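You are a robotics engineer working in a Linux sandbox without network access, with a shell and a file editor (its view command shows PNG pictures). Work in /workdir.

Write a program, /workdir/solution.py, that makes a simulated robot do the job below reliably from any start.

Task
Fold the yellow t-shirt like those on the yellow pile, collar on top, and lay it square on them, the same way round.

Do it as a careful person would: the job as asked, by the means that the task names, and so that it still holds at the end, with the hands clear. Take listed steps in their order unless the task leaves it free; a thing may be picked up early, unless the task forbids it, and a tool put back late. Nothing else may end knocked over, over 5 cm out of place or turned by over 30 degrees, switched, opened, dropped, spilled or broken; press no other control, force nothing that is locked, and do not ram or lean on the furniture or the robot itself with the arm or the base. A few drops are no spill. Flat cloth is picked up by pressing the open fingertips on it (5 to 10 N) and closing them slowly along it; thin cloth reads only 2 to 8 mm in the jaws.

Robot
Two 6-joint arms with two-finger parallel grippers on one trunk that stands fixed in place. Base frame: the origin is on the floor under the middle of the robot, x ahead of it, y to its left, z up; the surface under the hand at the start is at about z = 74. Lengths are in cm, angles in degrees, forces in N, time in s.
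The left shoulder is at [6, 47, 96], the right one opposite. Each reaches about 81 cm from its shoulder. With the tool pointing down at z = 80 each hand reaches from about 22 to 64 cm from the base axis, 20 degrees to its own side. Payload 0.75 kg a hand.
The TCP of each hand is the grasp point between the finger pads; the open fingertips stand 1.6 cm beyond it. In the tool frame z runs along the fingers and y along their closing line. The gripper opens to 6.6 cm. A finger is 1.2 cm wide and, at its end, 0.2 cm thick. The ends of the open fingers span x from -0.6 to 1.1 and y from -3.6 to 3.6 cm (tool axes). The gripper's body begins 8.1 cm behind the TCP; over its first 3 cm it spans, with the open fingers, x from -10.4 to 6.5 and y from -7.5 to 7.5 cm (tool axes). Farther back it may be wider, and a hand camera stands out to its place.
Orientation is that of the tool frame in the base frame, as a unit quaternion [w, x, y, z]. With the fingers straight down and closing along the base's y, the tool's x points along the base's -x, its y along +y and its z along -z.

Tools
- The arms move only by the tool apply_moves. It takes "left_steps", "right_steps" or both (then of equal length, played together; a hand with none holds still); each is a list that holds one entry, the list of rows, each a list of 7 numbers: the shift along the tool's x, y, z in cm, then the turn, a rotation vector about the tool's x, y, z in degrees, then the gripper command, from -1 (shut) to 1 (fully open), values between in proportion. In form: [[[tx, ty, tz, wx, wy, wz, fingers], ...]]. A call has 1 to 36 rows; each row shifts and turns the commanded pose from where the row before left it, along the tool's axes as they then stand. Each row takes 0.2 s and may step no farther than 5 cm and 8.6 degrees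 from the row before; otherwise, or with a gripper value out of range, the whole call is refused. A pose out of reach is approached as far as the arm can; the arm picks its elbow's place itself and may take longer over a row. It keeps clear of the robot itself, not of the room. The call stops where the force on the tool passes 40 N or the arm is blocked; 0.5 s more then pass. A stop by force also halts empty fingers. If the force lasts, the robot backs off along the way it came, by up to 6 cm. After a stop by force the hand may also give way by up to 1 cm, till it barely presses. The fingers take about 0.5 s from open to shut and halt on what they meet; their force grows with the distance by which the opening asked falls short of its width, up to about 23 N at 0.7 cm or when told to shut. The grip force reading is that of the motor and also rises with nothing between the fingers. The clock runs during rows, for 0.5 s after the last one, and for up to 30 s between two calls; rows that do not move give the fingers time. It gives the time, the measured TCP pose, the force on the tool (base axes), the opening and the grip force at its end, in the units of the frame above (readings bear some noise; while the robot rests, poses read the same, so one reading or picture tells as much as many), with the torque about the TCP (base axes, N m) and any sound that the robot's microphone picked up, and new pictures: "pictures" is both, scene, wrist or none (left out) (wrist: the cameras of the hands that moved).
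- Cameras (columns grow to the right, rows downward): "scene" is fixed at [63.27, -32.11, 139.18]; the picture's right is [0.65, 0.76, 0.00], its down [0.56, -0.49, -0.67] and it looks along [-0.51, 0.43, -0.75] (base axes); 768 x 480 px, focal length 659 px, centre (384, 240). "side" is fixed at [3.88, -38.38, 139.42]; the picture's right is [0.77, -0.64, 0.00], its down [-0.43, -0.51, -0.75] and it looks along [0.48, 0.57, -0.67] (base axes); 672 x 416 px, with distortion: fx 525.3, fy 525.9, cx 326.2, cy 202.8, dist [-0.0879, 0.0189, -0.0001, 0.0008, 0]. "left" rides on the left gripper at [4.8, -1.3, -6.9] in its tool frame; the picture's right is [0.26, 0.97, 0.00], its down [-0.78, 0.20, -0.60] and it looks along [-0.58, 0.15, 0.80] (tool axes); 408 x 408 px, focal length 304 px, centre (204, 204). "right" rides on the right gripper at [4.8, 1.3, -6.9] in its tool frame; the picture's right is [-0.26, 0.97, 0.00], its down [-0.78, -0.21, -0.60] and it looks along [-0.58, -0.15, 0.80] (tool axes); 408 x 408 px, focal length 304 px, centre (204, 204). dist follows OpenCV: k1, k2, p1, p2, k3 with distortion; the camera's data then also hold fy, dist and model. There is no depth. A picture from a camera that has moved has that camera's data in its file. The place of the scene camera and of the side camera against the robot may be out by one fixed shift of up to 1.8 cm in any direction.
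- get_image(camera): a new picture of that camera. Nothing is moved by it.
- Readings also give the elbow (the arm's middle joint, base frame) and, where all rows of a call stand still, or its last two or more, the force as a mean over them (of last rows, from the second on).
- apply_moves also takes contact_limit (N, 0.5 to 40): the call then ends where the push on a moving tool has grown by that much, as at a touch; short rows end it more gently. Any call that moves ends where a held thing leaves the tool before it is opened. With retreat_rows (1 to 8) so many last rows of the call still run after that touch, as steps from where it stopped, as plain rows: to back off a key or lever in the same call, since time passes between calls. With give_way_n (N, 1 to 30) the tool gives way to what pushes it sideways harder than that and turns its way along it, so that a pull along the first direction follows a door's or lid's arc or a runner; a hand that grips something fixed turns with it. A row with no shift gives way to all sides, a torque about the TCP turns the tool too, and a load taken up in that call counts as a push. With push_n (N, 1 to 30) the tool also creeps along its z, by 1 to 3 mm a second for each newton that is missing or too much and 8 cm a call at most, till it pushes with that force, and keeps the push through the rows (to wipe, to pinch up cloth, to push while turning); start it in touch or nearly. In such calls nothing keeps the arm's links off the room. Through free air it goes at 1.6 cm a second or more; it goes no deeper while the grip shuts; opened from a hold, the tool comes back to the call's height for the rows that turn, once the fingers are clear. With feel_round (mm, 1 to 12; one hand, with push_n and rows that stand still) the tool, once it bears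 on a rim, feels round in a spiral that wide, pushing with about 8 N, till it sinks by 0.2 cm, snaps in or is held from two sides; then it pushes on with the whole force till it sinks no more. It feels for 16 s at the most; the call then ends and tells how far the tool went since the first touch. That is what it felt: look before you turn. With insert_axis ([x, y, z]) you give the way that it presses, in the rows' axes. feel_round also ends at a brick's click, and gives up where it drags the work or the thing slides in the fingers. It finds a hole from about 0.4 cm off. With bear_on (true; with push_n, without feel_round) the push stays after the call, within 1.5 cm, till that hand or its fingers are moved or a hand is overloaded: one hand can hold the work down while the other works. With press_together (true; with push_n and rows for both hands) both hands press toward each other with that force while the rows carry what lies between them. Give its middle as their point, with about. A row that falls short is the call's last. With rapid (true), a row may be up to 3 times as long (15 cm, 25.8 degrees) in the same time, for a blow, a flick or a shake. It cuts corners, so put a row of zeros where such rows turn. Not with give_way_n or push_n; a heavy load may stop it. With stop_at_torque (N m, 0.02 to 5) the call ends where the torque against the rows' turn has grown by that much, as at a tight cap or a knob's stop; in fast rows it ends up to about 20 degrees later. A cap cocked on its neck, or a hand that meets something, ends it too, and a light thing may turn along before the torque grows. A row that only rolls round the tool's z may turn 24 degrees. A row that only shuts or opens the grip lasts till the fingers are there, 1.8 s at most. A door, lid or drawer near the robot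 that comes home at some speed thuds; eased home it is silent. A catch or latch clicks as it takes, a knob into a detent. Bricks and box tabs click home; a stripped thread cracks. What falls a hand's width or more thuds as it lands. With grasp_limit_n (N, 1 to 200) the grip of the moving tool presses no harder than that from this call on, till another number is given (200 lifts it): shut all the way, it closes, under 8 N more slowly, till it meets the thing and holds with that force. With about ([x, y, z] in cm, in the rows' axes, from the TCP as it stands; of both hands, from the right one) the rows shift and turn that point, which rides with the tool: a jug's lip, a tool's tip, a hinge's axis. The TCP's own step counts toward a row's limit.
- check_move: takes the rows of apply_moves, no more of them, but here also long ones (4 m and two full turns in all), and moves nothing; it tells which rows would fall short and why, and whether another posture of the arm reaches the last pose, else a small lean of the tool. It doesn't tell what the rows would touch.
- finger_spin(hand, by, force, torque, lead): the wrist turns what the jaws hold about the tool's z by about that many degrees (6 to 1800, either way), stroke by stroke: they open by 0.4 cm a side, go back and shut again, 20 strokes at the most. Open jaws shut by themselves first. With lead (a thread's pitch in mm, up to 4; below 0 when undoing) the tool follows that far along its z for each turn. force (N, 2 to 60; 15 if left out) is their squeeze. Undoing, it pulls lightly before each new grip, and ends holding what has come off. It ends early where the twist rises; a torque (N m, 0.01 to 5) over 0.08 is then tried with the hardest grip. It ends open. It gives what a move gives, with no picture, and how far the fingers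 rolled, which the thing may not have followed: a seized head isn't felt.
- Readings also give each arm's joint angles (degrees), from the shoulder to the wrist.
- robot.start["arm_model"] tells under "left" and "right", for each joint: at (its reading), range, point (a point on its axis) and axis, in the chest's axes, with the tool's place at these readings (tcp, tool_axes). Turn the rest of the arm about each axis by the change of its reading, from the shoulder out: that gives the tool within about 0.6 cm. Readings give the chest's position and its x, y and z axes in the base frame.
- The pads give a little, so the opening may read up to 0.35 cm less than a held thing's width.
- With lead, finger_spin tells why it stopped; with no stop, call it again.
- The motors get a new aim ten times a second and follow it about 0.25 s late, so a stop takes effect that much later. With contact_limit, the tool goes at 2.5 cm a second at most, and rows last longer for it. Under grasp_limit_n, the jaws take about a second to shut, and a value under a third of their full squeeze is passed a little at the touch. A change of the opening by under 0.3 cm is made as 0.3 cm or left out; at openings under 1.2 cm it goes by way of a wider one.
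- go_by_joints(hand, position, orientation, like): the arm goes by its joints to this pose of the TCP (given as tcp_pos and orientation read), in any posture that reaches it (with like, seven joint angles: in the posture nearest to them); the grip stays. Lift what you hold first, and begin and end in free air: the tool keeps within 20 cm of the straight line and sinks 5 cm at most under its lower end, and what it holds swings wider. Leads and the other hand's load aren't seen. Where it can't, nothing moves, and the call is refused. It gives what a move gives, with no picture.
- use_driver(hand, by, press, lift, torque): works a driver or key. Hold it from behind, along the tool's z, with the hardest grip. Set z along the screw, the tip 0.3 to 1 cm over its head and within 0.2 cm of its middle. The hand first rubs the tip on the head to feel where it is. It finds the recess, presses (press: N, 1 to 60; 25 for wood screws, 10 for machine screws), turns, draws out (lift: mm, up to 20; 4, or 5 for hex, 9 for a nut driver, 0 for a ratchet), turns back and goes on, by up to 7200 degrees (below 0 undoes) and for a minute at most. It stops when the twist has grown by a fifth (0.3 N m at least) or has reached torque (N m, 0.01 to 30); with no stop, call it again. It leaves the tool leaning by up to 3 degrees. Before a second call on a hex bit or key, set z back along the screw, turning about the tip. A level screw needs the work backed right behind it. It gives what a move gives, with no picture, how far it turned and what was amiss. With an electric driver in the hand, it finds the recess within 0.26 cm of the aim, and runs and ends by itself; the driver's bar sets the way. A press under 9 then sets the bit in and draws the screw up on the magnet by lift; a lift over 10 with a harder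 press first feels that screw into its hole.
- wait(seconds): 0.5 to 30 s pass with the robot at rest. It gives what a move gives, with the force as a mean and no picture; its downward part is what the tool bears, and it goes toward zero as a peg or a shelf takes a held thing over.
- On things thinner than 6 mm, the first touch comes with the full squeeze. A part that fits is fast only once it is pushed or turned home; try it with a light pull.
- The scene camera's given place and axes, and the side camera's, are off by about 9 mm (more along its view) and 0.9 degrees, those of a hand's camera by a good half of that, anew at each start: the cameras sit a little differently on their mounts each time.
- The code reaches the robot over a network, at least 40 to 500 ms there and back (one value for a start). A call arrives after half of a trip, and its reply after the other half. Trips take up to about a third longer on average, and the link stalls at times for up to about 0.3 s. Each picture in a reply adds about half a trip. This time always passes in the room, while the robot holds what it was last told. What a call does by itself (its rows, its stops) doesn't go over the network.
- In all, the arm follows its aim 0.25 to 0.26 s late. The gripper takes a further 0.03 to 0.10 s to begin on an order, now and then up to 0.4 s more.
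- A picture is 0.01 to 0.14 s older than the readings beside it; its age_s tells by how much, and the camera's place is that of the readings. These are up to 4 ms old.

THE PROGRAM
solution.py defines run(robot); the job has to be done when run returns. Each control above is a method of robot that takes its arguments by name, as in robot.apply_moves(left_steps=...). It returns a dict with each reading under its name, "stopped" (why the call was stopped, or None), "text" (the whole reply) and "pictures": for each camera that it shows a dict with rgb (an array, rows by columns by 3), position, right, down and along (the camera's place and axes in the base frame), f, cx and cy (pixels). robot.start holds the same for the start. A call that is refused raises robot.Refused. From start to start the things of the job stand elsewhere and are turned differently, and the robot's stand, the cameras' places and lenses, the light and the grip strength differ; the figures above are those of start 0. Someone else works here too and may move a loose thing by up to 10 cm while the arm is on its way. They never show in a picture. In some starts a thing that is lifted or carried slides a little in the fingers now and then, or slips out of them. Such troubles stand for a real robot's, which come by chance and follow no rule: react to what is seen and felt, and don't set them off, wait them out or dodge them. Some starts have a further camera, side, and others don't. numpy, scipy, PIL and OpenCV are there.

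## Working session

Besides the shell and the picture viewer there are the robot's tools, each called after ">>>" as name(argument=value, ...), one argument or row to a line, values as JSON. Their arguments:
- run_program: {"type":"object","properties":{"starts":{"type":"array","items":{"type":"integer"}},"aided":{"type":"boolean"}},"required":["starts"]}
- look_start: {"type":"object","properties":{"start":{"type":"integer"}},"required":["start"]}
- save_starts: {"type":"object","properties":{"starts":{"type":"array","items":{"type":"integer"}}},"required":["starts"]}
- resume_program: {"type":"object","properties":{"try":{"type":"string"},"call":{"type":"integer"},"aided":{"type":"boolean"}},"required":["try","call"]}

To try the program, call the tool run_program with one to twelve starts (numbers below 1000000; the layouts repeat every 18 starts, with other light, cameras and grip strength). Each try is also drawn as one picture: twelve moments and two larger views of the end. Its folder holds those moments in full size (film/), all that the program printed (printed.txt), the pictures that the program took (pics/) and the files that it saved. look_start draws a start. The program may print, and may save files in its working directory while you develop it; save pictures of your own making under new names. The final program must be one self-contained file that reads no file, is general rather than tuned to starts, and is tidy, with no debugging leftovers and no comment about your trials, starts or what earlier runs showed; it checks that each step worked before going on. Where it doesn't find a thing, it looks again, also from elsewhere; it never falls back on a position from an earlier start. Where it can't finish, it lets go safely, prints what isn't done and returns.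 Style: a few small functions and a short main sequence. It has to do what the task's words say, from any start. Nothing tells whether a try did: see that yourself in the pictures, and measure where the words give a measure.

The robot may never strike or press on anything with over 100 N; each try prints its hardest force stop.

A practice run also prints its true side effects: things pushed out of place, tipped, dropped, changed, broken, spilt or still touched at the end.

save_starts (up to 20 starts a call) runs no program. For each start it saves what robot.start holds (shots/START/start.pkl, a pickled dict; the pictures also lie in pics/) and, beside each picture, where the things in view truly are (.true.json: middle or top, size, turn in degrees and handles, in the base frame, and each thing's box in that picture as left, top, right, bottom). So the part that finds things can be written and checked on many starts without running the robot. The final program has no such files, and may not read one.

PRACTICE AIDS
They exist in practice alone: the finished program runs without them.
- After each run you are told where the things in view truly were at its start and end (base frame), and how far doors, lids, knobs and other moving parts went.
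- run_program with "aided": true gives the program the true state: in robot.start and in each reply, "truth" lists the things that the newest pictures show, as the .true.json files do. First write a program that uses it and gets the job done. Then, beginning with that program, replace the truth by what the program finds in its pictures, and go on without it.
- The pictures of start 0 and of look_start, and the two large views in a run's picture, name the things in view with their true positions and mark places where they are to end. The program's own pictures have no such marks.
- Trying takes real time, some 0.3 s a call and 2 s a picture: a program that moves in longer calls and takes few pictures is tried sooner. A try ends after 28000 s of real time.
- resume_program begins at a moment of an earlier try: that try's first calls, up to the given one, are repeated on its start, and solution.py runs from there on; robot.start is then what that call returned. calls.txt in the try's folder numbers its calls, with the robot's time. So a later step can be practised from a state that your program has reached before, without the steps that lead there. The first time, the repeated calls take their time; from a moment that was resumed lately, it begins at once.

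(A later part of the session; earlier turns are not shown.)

View /tmp/b.png

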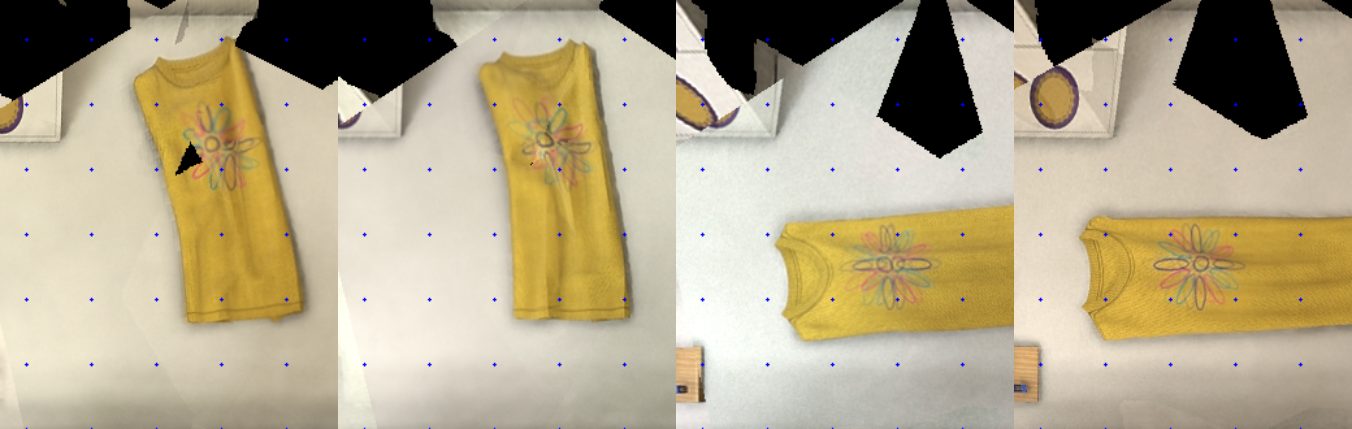

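```bash
cd /workdir && ls && ls runs | tail -5 && wc -l dev/*.py && cat dev/main.py
```

```text
dev
pics
runs
shots
solution.py
start0
018_start25
018_start26
018_start28
018_start31
018_start32
    43 dev/base.py
     6 dev/crop.py
    83 dev/dbg.py
    29 dev/dry2.py
    20 dev/e1.py
    71 dev/e2.py
    50 dev/e3.py
    15 dev/e4.py
    61 dev/e5.py
    56 dev/e6.py
    44 dev/e7.py
    27 dev/e8.py
     9 dev/ed.py
    24 dev/fake.py
     7 dev/fin.py
    86 dev/lib.py
    65 dev/lib0.py
    36 dev/lib1.py
    10 dev/m.py
   652 dev/main.py
   654 dev/main_015.py
    23 dev/mont.py
    16 dev/off.py
    30 dev/ortho.py
    23 dev/probe.py
    46 dev/see.py
    13 dev/sheet.py
    12 dev/touch.py
     3 dev/var.py
  2214 total
"""Fold the yellow t-shirt and lay it on the yellow pile.

Points and directions on the table are complex numbers, x + iy. A hand's pose is an array:
fingertip x, y, z, then yaw, tilt (along the closing line), lean (across it) and grip command.
"""
import re

import cv2
import numpy as np
from scipy.ndimage import map_coordinates
from scipy.optimize import least_squares
from scipy.spatial.transform import Rotation as Rot

HANDS = ("left", "right")
SIDE = {"left": 1, "right": -1}
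X, Y, Z, YAW, TILT, LEAN, GRIP = range(7)
DOWN = Rot.from_euler("y", 180, degrees=True)
TIP, WRIST, REACH = 1.6, 21.6, 58.5  # fingertip beyond the TCP, wrist behind it, wrist from the shoulder
TABLE = 74.0
PILE_TOP, PILE_LENGTH, PILE_WIDTH = 78.2, 22.9, 18.9
LOOK = {"left": (28, 24, 115, -92, 11, -8, 1), "right": (28, -24, 115, 92, -11, -8, 1),
        "pile": (29, -44, 116, 92, -11, -14, 1)}
CELL = 0.25
GRID = np.arange(10, 92, CELL)[None, :] + 1j * np.arange(-78, 46, CELL)[:, None]


class Trouble(Exception):
    """A step did not work."""


def unit(degrees):
    return np.exp(1j * np.radians(degrees))


def angle(direction):
    return np.angle(direction, deg=True)


# ---------------------------------------------------------------- moving

def pose(at, z, yaw, tilt=0, lean=0, grip=1):
    return np.array([at.real, at.imag, z, yaw, tilt, lean, grip], float)


def change(p, by=0j, **values):
    q = p + [by.real, by.imag, 0, 0, 0, 0, 0]
    for name, value in values.items():
        q[("x", "y", "z", "yaw", "tilt", "lean", "grip").index(name)] = value
    return q


def rotation(p):
    return Rot.from_euler("ZXY", [p[YAW], p[TILT], -p[LEAN]], degrees=True) * DOWN


def behind(p, distance):
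    return p[:3] - rotation(p).apply([0, 0, distance])


def stretch(hand, p):
    """How far the arm has to reach for a pose; a low wrist, which strains the shoulder, counts as farther."""
    wrist = behind(p, WRIST) - [6, 47 * SIDE[hand], 96]
    return np.linalg.norm(wrist) + max(0, -wrist[2] - 1) * 0.5


def bearing(hand, p):
    return unit(angle((behind(p, WRIST) - [6, 47 * SIDE[hand], 96]) @ [1, 1j, 0]))


def within_reach(hand, p, axis):
    """The pose, slanted about one axis by no more than the arm needs to get there."""
    options = [p + extra * np.eye(7)[axis] for extra in sorted(range(-50, 51, 2), key=abs)
               if abs(p[axis] + extra) <= 44]
    return min(options, key=lambda q: max(stretch(hand, q), REACH))


def eased(hand, p):
    """The pose, with the wrist drawn toward the shoulder if the arm is too short for it."""
    way = bearing(hand, p) / unit(p[YAW])
    slant = np.array([0, 0, 0, 0, way.imag, way.real, 0])
    while REACH + 0.8 < stretch(hand, p) > stretch(hand, p + slant):
        p = p + slant
    return p


def in_rows(starts, ways, step, grip_step):
    """The hands' ways in equally many rows, none of them too long."""
    path = {hand: [starts[hand]] for hand in ways}
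    for goals in zip(*ways.values()):
        gaps = [goal - path[hand][-1] for hand, goal in zip(ways, goals)]
        count = max(max(np.linalg.norm(g[:3]) / step, np.linalg.norm(g[3:6]) / 6.5, abs(g[GRIP]) / grip_step, 1)
                    for g in gaps)
        for hand, goal in zip(ways, goals):
            path[hand] += list(np.linspace(path[hand][-1], goal, int(np.ceil(count - 1e-6)) + 1)[1:])
    return {hand: poses[1:] for hand, poses in path.items()}


def easy_yaw(hand, yaw):
    """Of the two yaws with this closing line, the one that is easier on the wrist."""
    easy = -55 * SIDE[hand]
    return easy + (yaw - easy + 90) % 180 - 90


class Arms:
    """Moves the hands through poses and keeps track of where they are commanded to be."""

    def __init__(self, robot):
        self.robot, self.reply = robot, robot.start
        self.aim = {hand: np.zeros(7) for hand in HANDS}
        self.aim = {hand: change(self.reading(hand), grip=1) for hand in HANDS}
        self.askew = {hand: np.zeros(3) for hand in HANDS}

    def trued(self, hand, p):
        """The pose to ask for so that the hand, which sits askew on its arm, truly stands as wanted."""
        x, y, z = self.askew[hand]
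        level = (x + 1j * y) * bearing(hand, p) / bearing(hand, np.array(LOOK[hand], float)) / unit(p[YAW])
        return p + [0, 0, 0, -z, -level.real, level.imag, 0]

    def reading(self, hand):
        turn = Rot.from_quat(np.roll(self.reply[hand + "_orientation"], -1))
        yaw, tilt, lean = (turn * DOWN.inv()).as_euler("ZXY", degrees=True)
        aim = self.aim[hand]
        tip = self.reply[hand + "_tcp_pos"] + turn.apply([0, 0, TIP])
        return np.array([*tip, aim[YAW] + (yaw - aim[YAW] + 180) % 360 - 180, tilt, -lean, aim[GRIP]])

    def width(self, hand):
        return self.reply[hand + "_grip_width"]

    def go(self, ways, step=4.0, grip_step=0.7, hold=0, **options):
        """Take each hand through its list of poses, all in step, and hold for some rows."""
        path = in_rows(self.aim, ways, step, grip_step)
        if "push_n" not in options:
            path = in_rows(self.aim, {hand: [eased(hand, p) for p in path[hand]] for hand in ways}, step, grip_step)
        path = {hand: poses + poses[-1:] * hold for hand, poses in path.items()}
        pictures = options.pop("pictures", None)
        while count := len(next(iter(path.values()))):
            if pictures and count <= 36:
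                options["pictures"] = pictures
            self.send({hand: poses[:36] for hand, poses in path.items()}, options)
            path = {hand: poses[36:] for hand, poses in path.items()}

    def send(self, path, options):
        steps = {}
        for hand, poses in path.items():
            steps[hand + "_steps"] = [[
                [*rotation(p).inv().apply(behind(q, TIP) - behind(p, TIP)).tolist(),
                 *(rotation(p).inv() * rotation(q)).as_rotvec(degrees=True).tolist(), float(np.clip(q[GRIP], -1, 1))]
                for p, q in zip([self.aim[hand]] + poses, poses)]]
            self.aim[hand] = poses[-1]
        self.reply = self.robot.apply_moves(**steps, **options)
        short = re.search(r"\w+ hand out of reach.*", self.reply["text"])
        trouble = self.reply["stopped"] or (short and short[0])
        if trouble or "push_n" in options:
            self.aim.update({hand: self.reading(hand) for hand in path})
        if trouble:
            raise Trouble(trouble)

    def rise(self, hands=HANDS, z=88):
        self.go({hand: [change(self.aim[hand], z=max(z, self.aim[hand][Z]))] for hand in hands})

    def hover(self, spots):
        """Come down from above to just over the spots."""
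        self.go({hand: [change(p, z=p[Z] + 12), change(p, z=p[Z] + 4)]
                 for hand, p in spots.items()})
        self.go({hand: [change(p, z=p[Z] + 0.6)] for hand, p in spots.items()}, step=1.2, hold=1)

    def shut_on(self, hands, press):
        self.go({hand: [self.aim[hand]] for hand in hands}, hold=PRESS_ROWS, push_n=press)
        for _ in range(4):
            try:
                return self.go({hand: [self.aim[hand]] * 2 + [change(self.aim[hand], grip=-1)] for hand in hands},
                               grip_step=0.2, hold=1, push_n=press)
            except Trouble:
                for hand in hands:
                    self.aim[hand][GRIP] = self.width(hand) / 3.3 - 1.1

    def pinch(self, spots, least, press=7):
        """Press the open fingertips on the cloth and close them along it, till each hand holds enough layers."""
        spots = {hand: self.trued(hand, p) for hand, p in spots.items()}
        self.hover(spots)
        self.shut_on(spots, press)
        for tilt in (0, 3, -3):
            spots = {hand: p for hand, p in spots.items() if self.width(hand) < least}
            if not spots:
                return
            again = {hand: change(p, z=p[Z] + 1.5, tilt=p[TILT] + tilt, grip=min(1, p[GRIP] + 0.3)) for hand, p in spots.items()}
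            self.go({hand: [change(self.aim[hand], z=self.aim[hand][Z] + 0.4), change(p, z=p[Z] - 0.5), p,
                            change(p, z=p[Z] - 0.9)] for hand, p in again.items()}, hold=1)
            self.shut_on(spots, press + 3)


PRESS, PRESS_ROWS = 7, 5

# ---------------------------------------------------------------- seeing


def grow(mask, cells):
    return cv2.dilate(mask.astype(np.uint8), cv2.getStructuringElement(cv2.MORPH_ELLIPSE, (2 * cells + 1,) * 2)) > 0


def sample(image, at):
    return map_coordinates(image, [at.imag, at.real], float, order=1, mode="nearest")


def distance_field(mask):
    """Distance to the mask's edge in cells, below zero inside."""
    inside = mask.astype(np.uint8)
    field = cv2.distanceTransform(1 - inside, cv2.DIST_L2, 5) - cv2.distanceTransform(inside, cv2.DIST_L2, 5)
    return cv2.GaussianBlur(field - 0.5 * np.sign(field), (0, 0), 1)


def contours(mask, least):
    found = cv2.findContours(mask.astype(np.uint8), cv2.RETR_EXTERNAL, cv2.CHAIN_APPROX_NONE)[0]
    return [c for c in found if cv2.contourArea(c) > least]


def filled(shape, outlines):
    return cv2.drawContours(np.zeros(shape, np.uint8), outlines, -1, 1, -1) > 0


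class View:
    """One picture of a hand's camera: where it shows yellow cloth, and where the fingers hide the table."""

    def __init__(self, picture, error):
        self.picture, self.error = picture, error
        self.centre = picture["cx"] + 1j * picture["cy"] - (0.5 + 0.5j)
        self.rgb = cv2.GaussianBlur(picture["rgb"].astype(np.float32), (0, 0), 0.8)
        r, g, b = self.rgb.transpose(2, 0, 1)
        tone = (np.minimum(r, g) - b) / (np.minimum(r, g) + 6) * (g > 0.55 * r) * (g < 1.15 * r)
        level, light = (np.median(a[tone > 0.5]) if (tone > 0.5).any() else 1 for a in (tone, r))
        yellow = (tone > 0.6 * level) & (r > 0.2 * light)
        dark = (self.rgb.max(2) < 0.42 * light) & ~yellow
        labels = cv2.connectedComponents(cv2.morphologyEx(dark.astype(np.uint8), cv2.MORPH_OPEN, np.ones((5, 5))))[1]
        self.hidden = grow(np.isin(labels, np.r_[labels[:, 0], labels[:, -1], labels[-1]]) & (labels > 0), 4)
        self.hidden |= np.pad(np.zeros(np.subtract(r.shape, 6), bool), 3, constant_values=True)
        self.blobs = contours(~grow(~grow(yellow, 2), 2), 500)
        self.yellow = filled(r.shape, self.blobs)

    def camera(self):
        axes = [self.picture[name] for name in ("right", "down", "along")]
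        return self.picture["position"] + self.error[:3], Rot.from_rotvec(self.error[3:], degrees=True).apply(axes)

    def pixel(self, at, z):
        place, axes = self.camera()
        q = (np.stack([at.real, at.imag, np.full(at.shape, z)], -1) - place) @ axes.T
        return self.centre + self.picture["f"] * (q[..., 0] + 1j * q[..., 1]) / np.maximum(q[..., 2], 1)

    def point(self, pixel, z):
        place, axes = self.camera()
        q = (pixel - self.centre) / self.picture["f"]
        ray = np.c_[q.real, q.imag, np.ones(len(q))] @ axes
        return (place + ray * ((z - place[2]) / np.minimum(ray[:, 2:], -0.05)))[:, :2] @ [1, 1j]


def calibrate(views, z=TABLE + 0.3):
    """Correct the cameras until they agree on the outline of the flat shirt. Gives what is left, in pixels."""
    if not all(view.blobs for view in views):
        return np.inf
    blobs = [max(view.blobs, key=cv2.contourArea) for view in views]
    fields = [distance_field(filled(view.yellow.shape, [blob])) for view, blob in zip(views, blobs)]
    edges = []
    for view, blob, field in zip(views, blobs, fields):
        edge = blob[::2, 0] @ [1, 1j]
        edge = edge[sample(view.hidden, edge) == 0]
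        normal = sample(np.gradient(field, axis=1), edge) + 1j * sample(np.gradient(field, axis=0), edge)
        edges.append(edge - normal * sample(field, edge))
    pairs = [(a, b) for a in range(len(views)) for b in range(len(views)) if a != b]

    def across(errors, images):
        for view, error in zip(views, errors.reshape(-1, 6)):
            view.error = error
        return np.concatenate([sample(images[b], views[b].pixel(views[a].point(edges[a], z), z)) for a, b in pairs])

    def misfit(errors, seen, soft):
        gaps = across(errors, fields)[seen] / soft
        return np.r_[0.5 * gaps / np.hypot(1, gaps / 3), errors / np.tile([0.5, 0.5, 0.5, 3, 3, 3], len(views))]

    errors = np.zeros(6 * len(views))
    for soft in (20, 10, 10, 5, 2, 1, 1):
        seen = across(errors, [view.hidden for view in views]) == 0
        errors = least_squares(misfit, errors, args=(seen, soft), max_nfev=20).x
    return np.percentile(abs(across(errors, fields)[seen]), 80)


class Shape:
    """A patch of yellow cloth as seen from above: its cells, and the points of its edge that are in plain sight."""

    def __init__(self, outline, seen):
        self.mask = filled(GRID.shape, [outline])
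        self.cells = GRID[self.mask]
        columns, rows = outline[:, 0].T
        self.edge = GRID[rows, columns][~grow(~seen, 2)[rows, columns]]
        self.area, self.middle = len(self.cells) * CELL ** 2, self.cells.mean()
        self.field = distance_field(self.mask) * CELL

    def outside(self, at):
        return sample(self.field, (at - GRID[0, 0]) / CELL) + CELL / 2


def shapes(views, heights):
    """The patches that are yellow in every view that shows them, at each of these heights."""
    yellow, seen = np.ones(GRID.shape, bool), np.zeros(GRID.shape, bool)
    for view in views:
        for z in heights:
            pixel = view.pixel(GRID, z)
            shown = sample(view.hidden, pixel) == 0
            yellow &= ~shown | (sample(view.yellow, pixel) > 0.5)
            seen |= shown
    solid = grow(~grow(~(yellow & seen), 2), 2)
    return [Shape(outline, seen) for outline in contours(solid, 120 / CELL ** 2)]


class Frame:
    """A place and a direction on the table."""

    def __init__(self, origin, direction):
        self.origin, self.direction = origin, direction

    def world(self, local):
        return self.origin + self.direction * local

    def local(self, world):
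        return (world - self.origin) / self.direction

    def fitted(self, points, outside, keep=lambda local: slice(None)):
        """The frame nearby in which the kept points lie on the edge of a model."""
        frame = self
        for soft in (3, 1, 0.4):
            local = frame.local(points)[keep(frame.local(points))]
< truncated lines 373-415 >
...cells, toward):
    """The frame in the middle of the least rectangle round a shape, along the side nearest to a direction."""
    (x, y), _, turn = cv2.minAreaRect(np.c_[cells.real, cells.imag].astype(np.float32))
    return Frame(x + 1j * y, max((unit(turn + 90 * k) for k in range(4)), key=lambda d: (d / toward).real))


class Eyes:
    """Looks through the hands' cameras from fixed poses, where their errors stay the same."""

    def __init__(self, arms):
        self.arms = arms
        self.errors = {name: np.zeros(6) for name in LOOK}

    def views(self, *names, grips=(1,)):
        """The fingers hide part of each picture, and another part when they are shut."""
        hands = {name: "left" if name == "left" else "right" for name in names}
        self.arms.rise(hands.values())
        self.latest = []
        for grip in grips:
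            self.arms.go({hand: [change(np.array(LOOK[name], float), grip=grip)] for name, hand in hands.items()},
                         hold=3, pictures="wrist")
            self.latest += [View(self.arms.reply["pictures"][hand], self.errors[name]) for name, hand in hands.items()]
        return self.latest

    def first_look(self):
        views = self.views("pile") + self.views("left", "right")
        self.fit = calibrate(views)
        self.errors = dict(zip(("pile", "left", "right"), (view.error for view in views)))
        self.arms.askew = {hand: self.errors[hand][3:] for hand in HANDS}
        return Pattern(max(shapes(views[1:], [TABLE + 0.3]), key=lambda shape: shape.area))

    def cloth(self, near, grips=(1,)):
        found = shapes(self.views("left", "right", grips=grips), [TABLE + 0.6])
        return min(found, key=lambda shape: shape.outside(np.array([near]))[0])

    def pile(self, near, top=PILE_TOP):
        views = self.views("left", "right") if near.imag > -27 else self.views("pile")
        shape = min(shapes(views, [TABLE + 1, top - 0.3]), key=lambda shape: abs(shape.middle - near))
        return enclosing(shape.cells, 1)

    def docked_pile(self, pile):
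        """The pile by its sides and its folded end alone, for the shirt lies close to its collar."""
        shape = min(shapes(self.views("left", "right", grips=(-1, 1)), [TABLE + 1, PILE_TOP - 0.3]), key=lambda s: s.outside(np.array([pile.origin]))[0])
        for _ in range(3):
            local = pile.local(shape.cells)
            cells = shape.cells[local.real < local.real.min() + 17]
            pile = enclosing(cells, pile.direction)
            pile.origin = pile.world(pile.local(cells).real.min() + 10.9)
        return pile


# ---------------------------------------------------------------- the steps

def turn_cloth(arms, shirt, goal, spots, early=1):
    """Press two hands on the cloth at two of its own points and slide it from one frame to another."""
    middle, turn = np.mean(spots), angle(goal.direction / shirt.direction)
    shift = goal.world(middle) - shirt.world(middle)
    frames = [Frame(shirt.world(middle) + shift.real * (1 - (1 - t) ** early) + 1j * shift.imag * t ** min(early, 2),
                    shirt.direction * unit(turn * t)) for t in np.linspace(0, 1, 13)]
    spread = 1 + np.minimum(1, np.linspace(0, 3, 13)) * PULL / abs(spots[0] - middle)
    tracks = [np.array([f.world((spot - middle) * k) for f, k in zip(frames, spread)]) for spot in spots]
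    ways = {}
    for hand, track in zip(HANDS, sorted(tracks, key=lambda track: -track.imag.mean())):
        outward = track - (6 + 47j * SIDE[hand])
        far = abs(outward).argmax()
        twist = turn * (np.arange(13) - far) / 12
        yaw = easy_yaw(hand, angle(outward[far]) + twist[6]) - twist[6]
        for share in (1, 0.8, 0.6, 0.4, 0.2):
            ways[hand] = [within_reach(hand, pose(at, TABLE + 0.5, yaw + share * a, grip=2 * share - 1), LEAN)
                          for at, a in zip(track, twist)]
            if max(stretch(hand, p) for p in ways[hand]) < REACH + 0.8:
                break
    arms.hover({hand: way[0] for hand, way in ways.items()})
    arms.go({hand: [change(way[0], z=SLIDE_Z)] for hand, way in ways.items()}, step=0.8, hold=1)
    arms.go({hand: [change(p, z=SLIDE_Z) for p in way[1:]] for hand, way in ways.items()}, step=2.5, hold=1)
    arms.rise(z=TABLE + 6)


PULL, SLIDE_Z = 0.35, TABLE - 0.3
SPOTS, STRIP_SPOTS, HALF, NECK_X, EARLY = (5.5 + 8j, 37 - 8.5j), (19.3 - 3j, 37 + 1j), 8.7, 80, 4
OPENING, LEANS = 0, {-1: -10, 1: 28}
FOLD = [(2, 5, 10), (14, 18.5, 32), (14, 18.5, 32), (11, 16, 32), (4, 8, 30), (0.5, 4, 24), (-1.5, 1.3, 14)]


def fold_side(arms, pattern, shirt, side):
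    """Lift the shirt along a fold line till its side hangs free, and lay it down with the side beneath."""
    outward, along = 1j * side * shirt.direction, shirt.direction
    spots = {}
    for hand, u in (("left", pattern.shoulder + 3.5), ("right", pattern.length - 2)):
        spots[hand] = pose(shirt.world(u + 1j * side * HALF), TABLE + 0.3, angle(along * SIDE[hand]),
                           lean=LEANS[side], grip=OPENING)
    arms.pinch(spots, 0.24)

    def crest(inward, height, tilt, grip=-1):
        return {hand: change(p, -inward * outward - 0.5 * SIDE[hand] * along, z=TABLE + height,
                             tilt=-side * SIDE[hand] * tilt, grip=grip) for hand, p in spots.items()}

    def follow(points, **options):
        arms.go({hand: [crest(*point)[hand] for point in points] for hand in HANDS}, **options)

    follow(FOLD, step=2.2, hold=1)
    inward, height, tilt = FOLD[-1]
    follow([(inward, height + 0.1, tilt, -0.3), (inward - 1.5, height + 3, tilt - 5, -0.3), (inward, 12, 0, 0)], step=2.5)
    return Frame(shirt.origin - inward * outward, shirt.direction)


def push_way(hand, pile, goal, side, lean, limit=np.inf):
    """The hand's poses for pushing the pile by one side along the arc to the goal, and how awkward that is."""
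    turn = angle(goal.direction / pile.direction)
    chord = (goal.origin - pile.origin) / (pile.direction * side * unit(turn / 2))
    if chord.real < 0.5:
        return np.inf, []
    depth, breadth = np.array([PILE_WIDTH, PILE_LENGTH])[::1 if side.imag else -1] / 2
    offset = -depth * chord.imag / chord.real - 120 * np.radians(turn) / chord.real
    cost = 1 + abs(chord) / 30 + (angle(chord) / 21) ** 4 + (offset / (breadth - 5.5)) ** 4
    if cost > 30:
        return np.inf, []
    offset = np.clip(offset, 5.5 - breadth, breadth - 5.5)
    t = np.linspace(0, 1, int(abs(chord) / 1.5) + 2)
    heading = pile.direction * side * unit(turn * t)
    middle = pile.origin + chord * t * np.sinc(turn * t / 360) / np.sinc(turn / 360) * heading / unit(turn * t / 2)
    tips = middle + heading * (-depth - 0.5 + 1j * offset)
    tips, t = np.r_[tips[0] - 2 * heading[0], tips], np.r_[0, t]
    cost += 2 * max(0, 24.5 - tips.real.min()) + max(0, 30.5 - middle.real.min()) + max(0, middle.imag.max() - limit)
    outward = tips - (6 + 47j * SIDE[hand])
    cost += max(0, ((outward / np.r_[heading[0], heading]).real / abs(outward) * np.maximum(0, 33 - abs(outward))).max() * 0.3)
    yaw = angle(heading[0]) + turn * t
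    yaw -= 360 * np.round((yaw - angle(outward)).mean() / 360)
    if abs(yaw - angle(outward)).max() > 160:
        yaw, lean = yaw - 180 * np.sign((yaw - angle(outward)).mean()), -lean
    way = [within_reach(hand, pose(at, TABLE + 0.6, a, lean=lean), LEAN) for at, a in zip(tips, yaw)] if cost < 9 else []
    return cost + max([(abs(p[LEAN] - lean) / 14) ** 2 + max(0, stretch(hand, p) - REACH) for p in way], default=99), way


def plan_push(pile, goals, lean):
    """The first of the one or two pushes that bring the pile to one of the goals most easily, and where it ends."""
    def best(start, end):
        ahead = (end.origin - start.origin) / start.direction / unit(angle(end.direction / start.direction) / 2)
        return push_way("right", start, end, 1j ** round(angle(ahead) / 90), lean, max(pile.origin.imag, goal.origin.imag) + 1)

    goal = goals[0]
    options = [(*best(pile, end), end) for end in goals]
    for turn in range(-30, 31, 15):
        for along in range(-24, 25, 3):
            for via in (Frame(pile.world(along * unit(turn / 2)), pile.direction * unit(turn)),
                        Frame(goal.world(along * unit(turn / 2)), goal.direction * unit(turn))):
                cost, way = best(pile, via)
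                if cost + 1 < min(option[0] for option in options):
                    options.append((cost + best(via, goal)[0], way, via))
    return min(options, key=lambda option: option[0])[1:]


def push(arms, hand, way):
    """Come down beside the pile and go along the way with the fingertips riding lightly on the table."""
    way = [arms.trued(hand, p) for p in way]
    arms.hover({hand: way[0]})
    arms.go({hand: [arms.aim[hand]]}, hold=3, push_n=RIDE)
    arms.go({hand: [change(p, z=arms.aim[hand][Z]) for p in way[1:]]}, step=PUSH_STEP, hold=1, push_n=RIDE)
    back = (way[0] - way[1])[:2] @ [1, 1j] * unit(way[-1][YAW] - way[0][YAW])
    arms.go({hand: [change(arms.aim[hand], back, z=TABLE + 2)]})


def move_pile(arms, look, pile, goals, near, lean):
    """Slide the pile, push by push, till it stands at one of the goals."""
    for _ in range(5):
        if any(abs(pile.origin - g.origin) < near and abs(angle(pile.direction / g.direction)) < 4 * near for g in goals):
            break
        way, via = plan_push(pile, goals, lean)
        if not way:
            break
        push(arms, "right", way)
        pile = look(via)
    return pile


DOCK, BEFORE_DOCK, RIDE, LEAN_OUT, BACK_LEAN, PUSH_STEP = Frame(32.7 - 0.5j, unit(0)), [Frame(at, unit(a)) for a in (0, -9, 9) for at in (31.7 - 22j, 33 - 21j)], 2, 4, 6, 1.5
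HALF_OPENING, INSET, TENSION, HALF_LEANS = 0.5, 1.8, 0.3, (22, 23)
TUCK, TUCK_END, DRAG_H, DRAG_OPENING, SPLAY, MIDDLE = 9.5, 0, 9, 0.3, 20, 21.3
SNAP = dict(pictures="both")


class Crest:
    """Both hands holding the cloth near its two edges, on a line across it."""

    def __init__(self, arms, width, splay=0):
        self.arms, self.half, self.splay = arms, width / 2 - INSET, splay

    def poses(self, frame, forward, z, tilt=0, grip=-1):
        leans = dict(zip(HANDS, HALF_LEANS))
        return {hand: within_reach(hand, pose(frame.world(forward + 1j * SIDE[hand] * self.half), z,
                                              angle(frame.direction) - (90 - self.splay) * SIDE[hand], -SIDE[hand] * tilt,
                                              leans[hand], grip), LEAN) for hand in HANDS}

    def take(self, frame, forward, opening, least, press=7):
        self.arms.pinch(self.poses(frame, forward, TABLE + 1, 0, opening), least, press)
        self.half += TENSION

    def follow(self, frame, floor, points, **options):
        ways = [self.poses(frame, forward, floor + z, *rest) for forward, z, *rest in points]
        self.arms.go({hand: [way[hand] for way in ways] for hand in HANDS}, **options)

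    def release(self, frame, floor, forward, z, tilt, away):
        self.follow(frame, floor, [(forward, z + 0.1, tilt, -0.2), (forward + away, z + 3, tilt, -0.2),
                                   (forward + away, 12, tilt, -0.2)], step=2.5)


def ends(cells, toward):
    """Frames at the near and the far end of a strip's middle line."""
    frame = enclosing(cells, toward)
    local = frame.local(cells)
    way = local.real[abs(local.imag) < 1.5]
    return Frame(frame.world(way.min()), frame.direction), Frame(frame.world(way.max()), frame.direction)


def across(cells, toward, at):
    """The frame on a strip's middle line abreast of a point, and the strip's width there."""
    frame = Frame(at, enclosing(cells, toward).direction)
    local = frame.local(cells)
    side = local.imag[abs(local.real) < 2]
    return Frame(frame.world(0.5j * (side.min() + side.max())), frame.direction), np.ptp(side)


def tuck(arms, shape):
    hem, _ = ends(shape.cells, DOCK.direction)
    strip, width = across(shape.cells, DOCK.direction, hem.world(TUCK))
    crest = Crest(arms, width)
    crest.take(strip, 0, HALF_OPENING, 0.5)
    t, e = TUCK, TUCK_END
    crest.follow(strip, TABLE, [(1, 4, -10), (t + 1 + e, t + 2.5, -32)], step=2, hold=1)
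    crest.follow(strip, TABLE, [(t + e, t, -32), (5 + e, 0.6 * t, -25), (1.5 + e, 3.2, -15), (e, 1.8, -5)], step=2, hold=1)
    crest.release(strip, TABLE, e, 1.8, -5, -0.7)


def drag_onto(arms, cells, at, way, pile):
    strip, width = across(cells, pile.direction, at)
    crest = Crest(arms, width, SPLAY)
    crest.take(strip, 0, DRAG_OPENING, 0.5)
    crest.follow(strip, TABLE, [(way * (unit(a).real - 1), 1.5 + way * unit(a).imag, -15) for a in (12, 35, 60)], step=1.6, **SNAP)
    end = -9.7
    crest.follow(pile, PILE_TOP, [(12, max(DRAG_H, way - 3), -15), (5, DRAG_H, -10)], step=1.6, **SNAP)
    crest.follow(pile, PILE_TOP, [(end + 0.7 * (DRAG_H - 2.4), DRAG_H, 0)], step=1.6, **SNAP)
    crest.follow(pile, PILE_TOP, [(end, 2.4, 12)], step=1.4, hold=1, **SNAP)
    crest.release(pile, PILE_TOP, end, 2.4, 12, 0)


def run(robot):
    arms = Arms(robot)
    eyes = Eyes(arms)
    pattern = eyes.first_look()
    shirt, length = pattern.frame, pattern.length
    centre = shirt.world(length / 2)
    centre = max(centre.real, 45) + 1j * (centre.imag + np.clip(1 - centre.imag, -4.5, 4.5))
    goal = Frame(centre + 1j * length / 2, -1j)
    turn_cloth(arms, shirt, goal, SPOTS)
    shape = eyes.cloth(centre)
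    shirt = goal.fitted(shape.edge, pattern.outside)
    shirt = fold_side(arms, pattern, shirt, -1)
    shape = eyes.cloth(centre)
    shirt = shirt.fitted(shape.edge, pattern.outside, lambda local: local.imag > -5)
    shirt = fold_side(arms, pattern, shirt, 1)
    shape = eyes.cloth(centre)
    strip = enclosing(shape.cells, shirt.direction)
    goal = Frame(NECK_X + 1j * DOCK.origin.imag, -DOCK.direction)
    turn_cloth(arms, Frame(strip.world(-length / 2), strip.direction), goal, STRIP_SPOTS, EARLY)
    shape = eyes.cloth(goal.world(length / 2), (-1, 1))
    tuck(arms, shape)
    shape = eyes.cloth(shape.middle, (-1, 1))
    crease, neck = ends(shape.cells, DOCK.direction)
    way = length - MIDDLE - TUCK
    at = crease.world(way + 0.3)
    home = eyes.pile(44 - 44j)
    dock = Frame(DOCK.origin.real + 1j * crease.world(-10).imag, crease.direction ** 0.7)
    pile = move_pile(arms, lambda at: eyes.pile(at.origin), home, BEFORE_DOCK, 3, LEAN_OUT)
    pile = move_pile(arms, eyes.docked_pile, pile, [dock], 3, LEAN_OUT)
    cells = np.concatenate([shape.cells for shape in shapes(eyes.latest, [TABLE + 0.6])])
    drag_onto(arms, cells[(pile.local(cells).real > 15) & (abs(cells - at) < 30)], at, way, pile)
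    pile = eyes.pile(pile.origin, PILE_TOP + 1)
    aside = Frame(pile.world(-12j), pile.direction)
    push(arms, "left", push_way("left", pile, aside, -1j, BACK_LEAN)[1])
    pile = eyes.pile(aside.origin, PILE_TOP + 1)
    move_pile(arms, lambda at: eyes.pile(at.origin, PILE_TOP + 1), pile, [Frame(home.origin, home.direction * unit(a)) for a in (0, -6, 6)], 2, BACK_LEAN)
```

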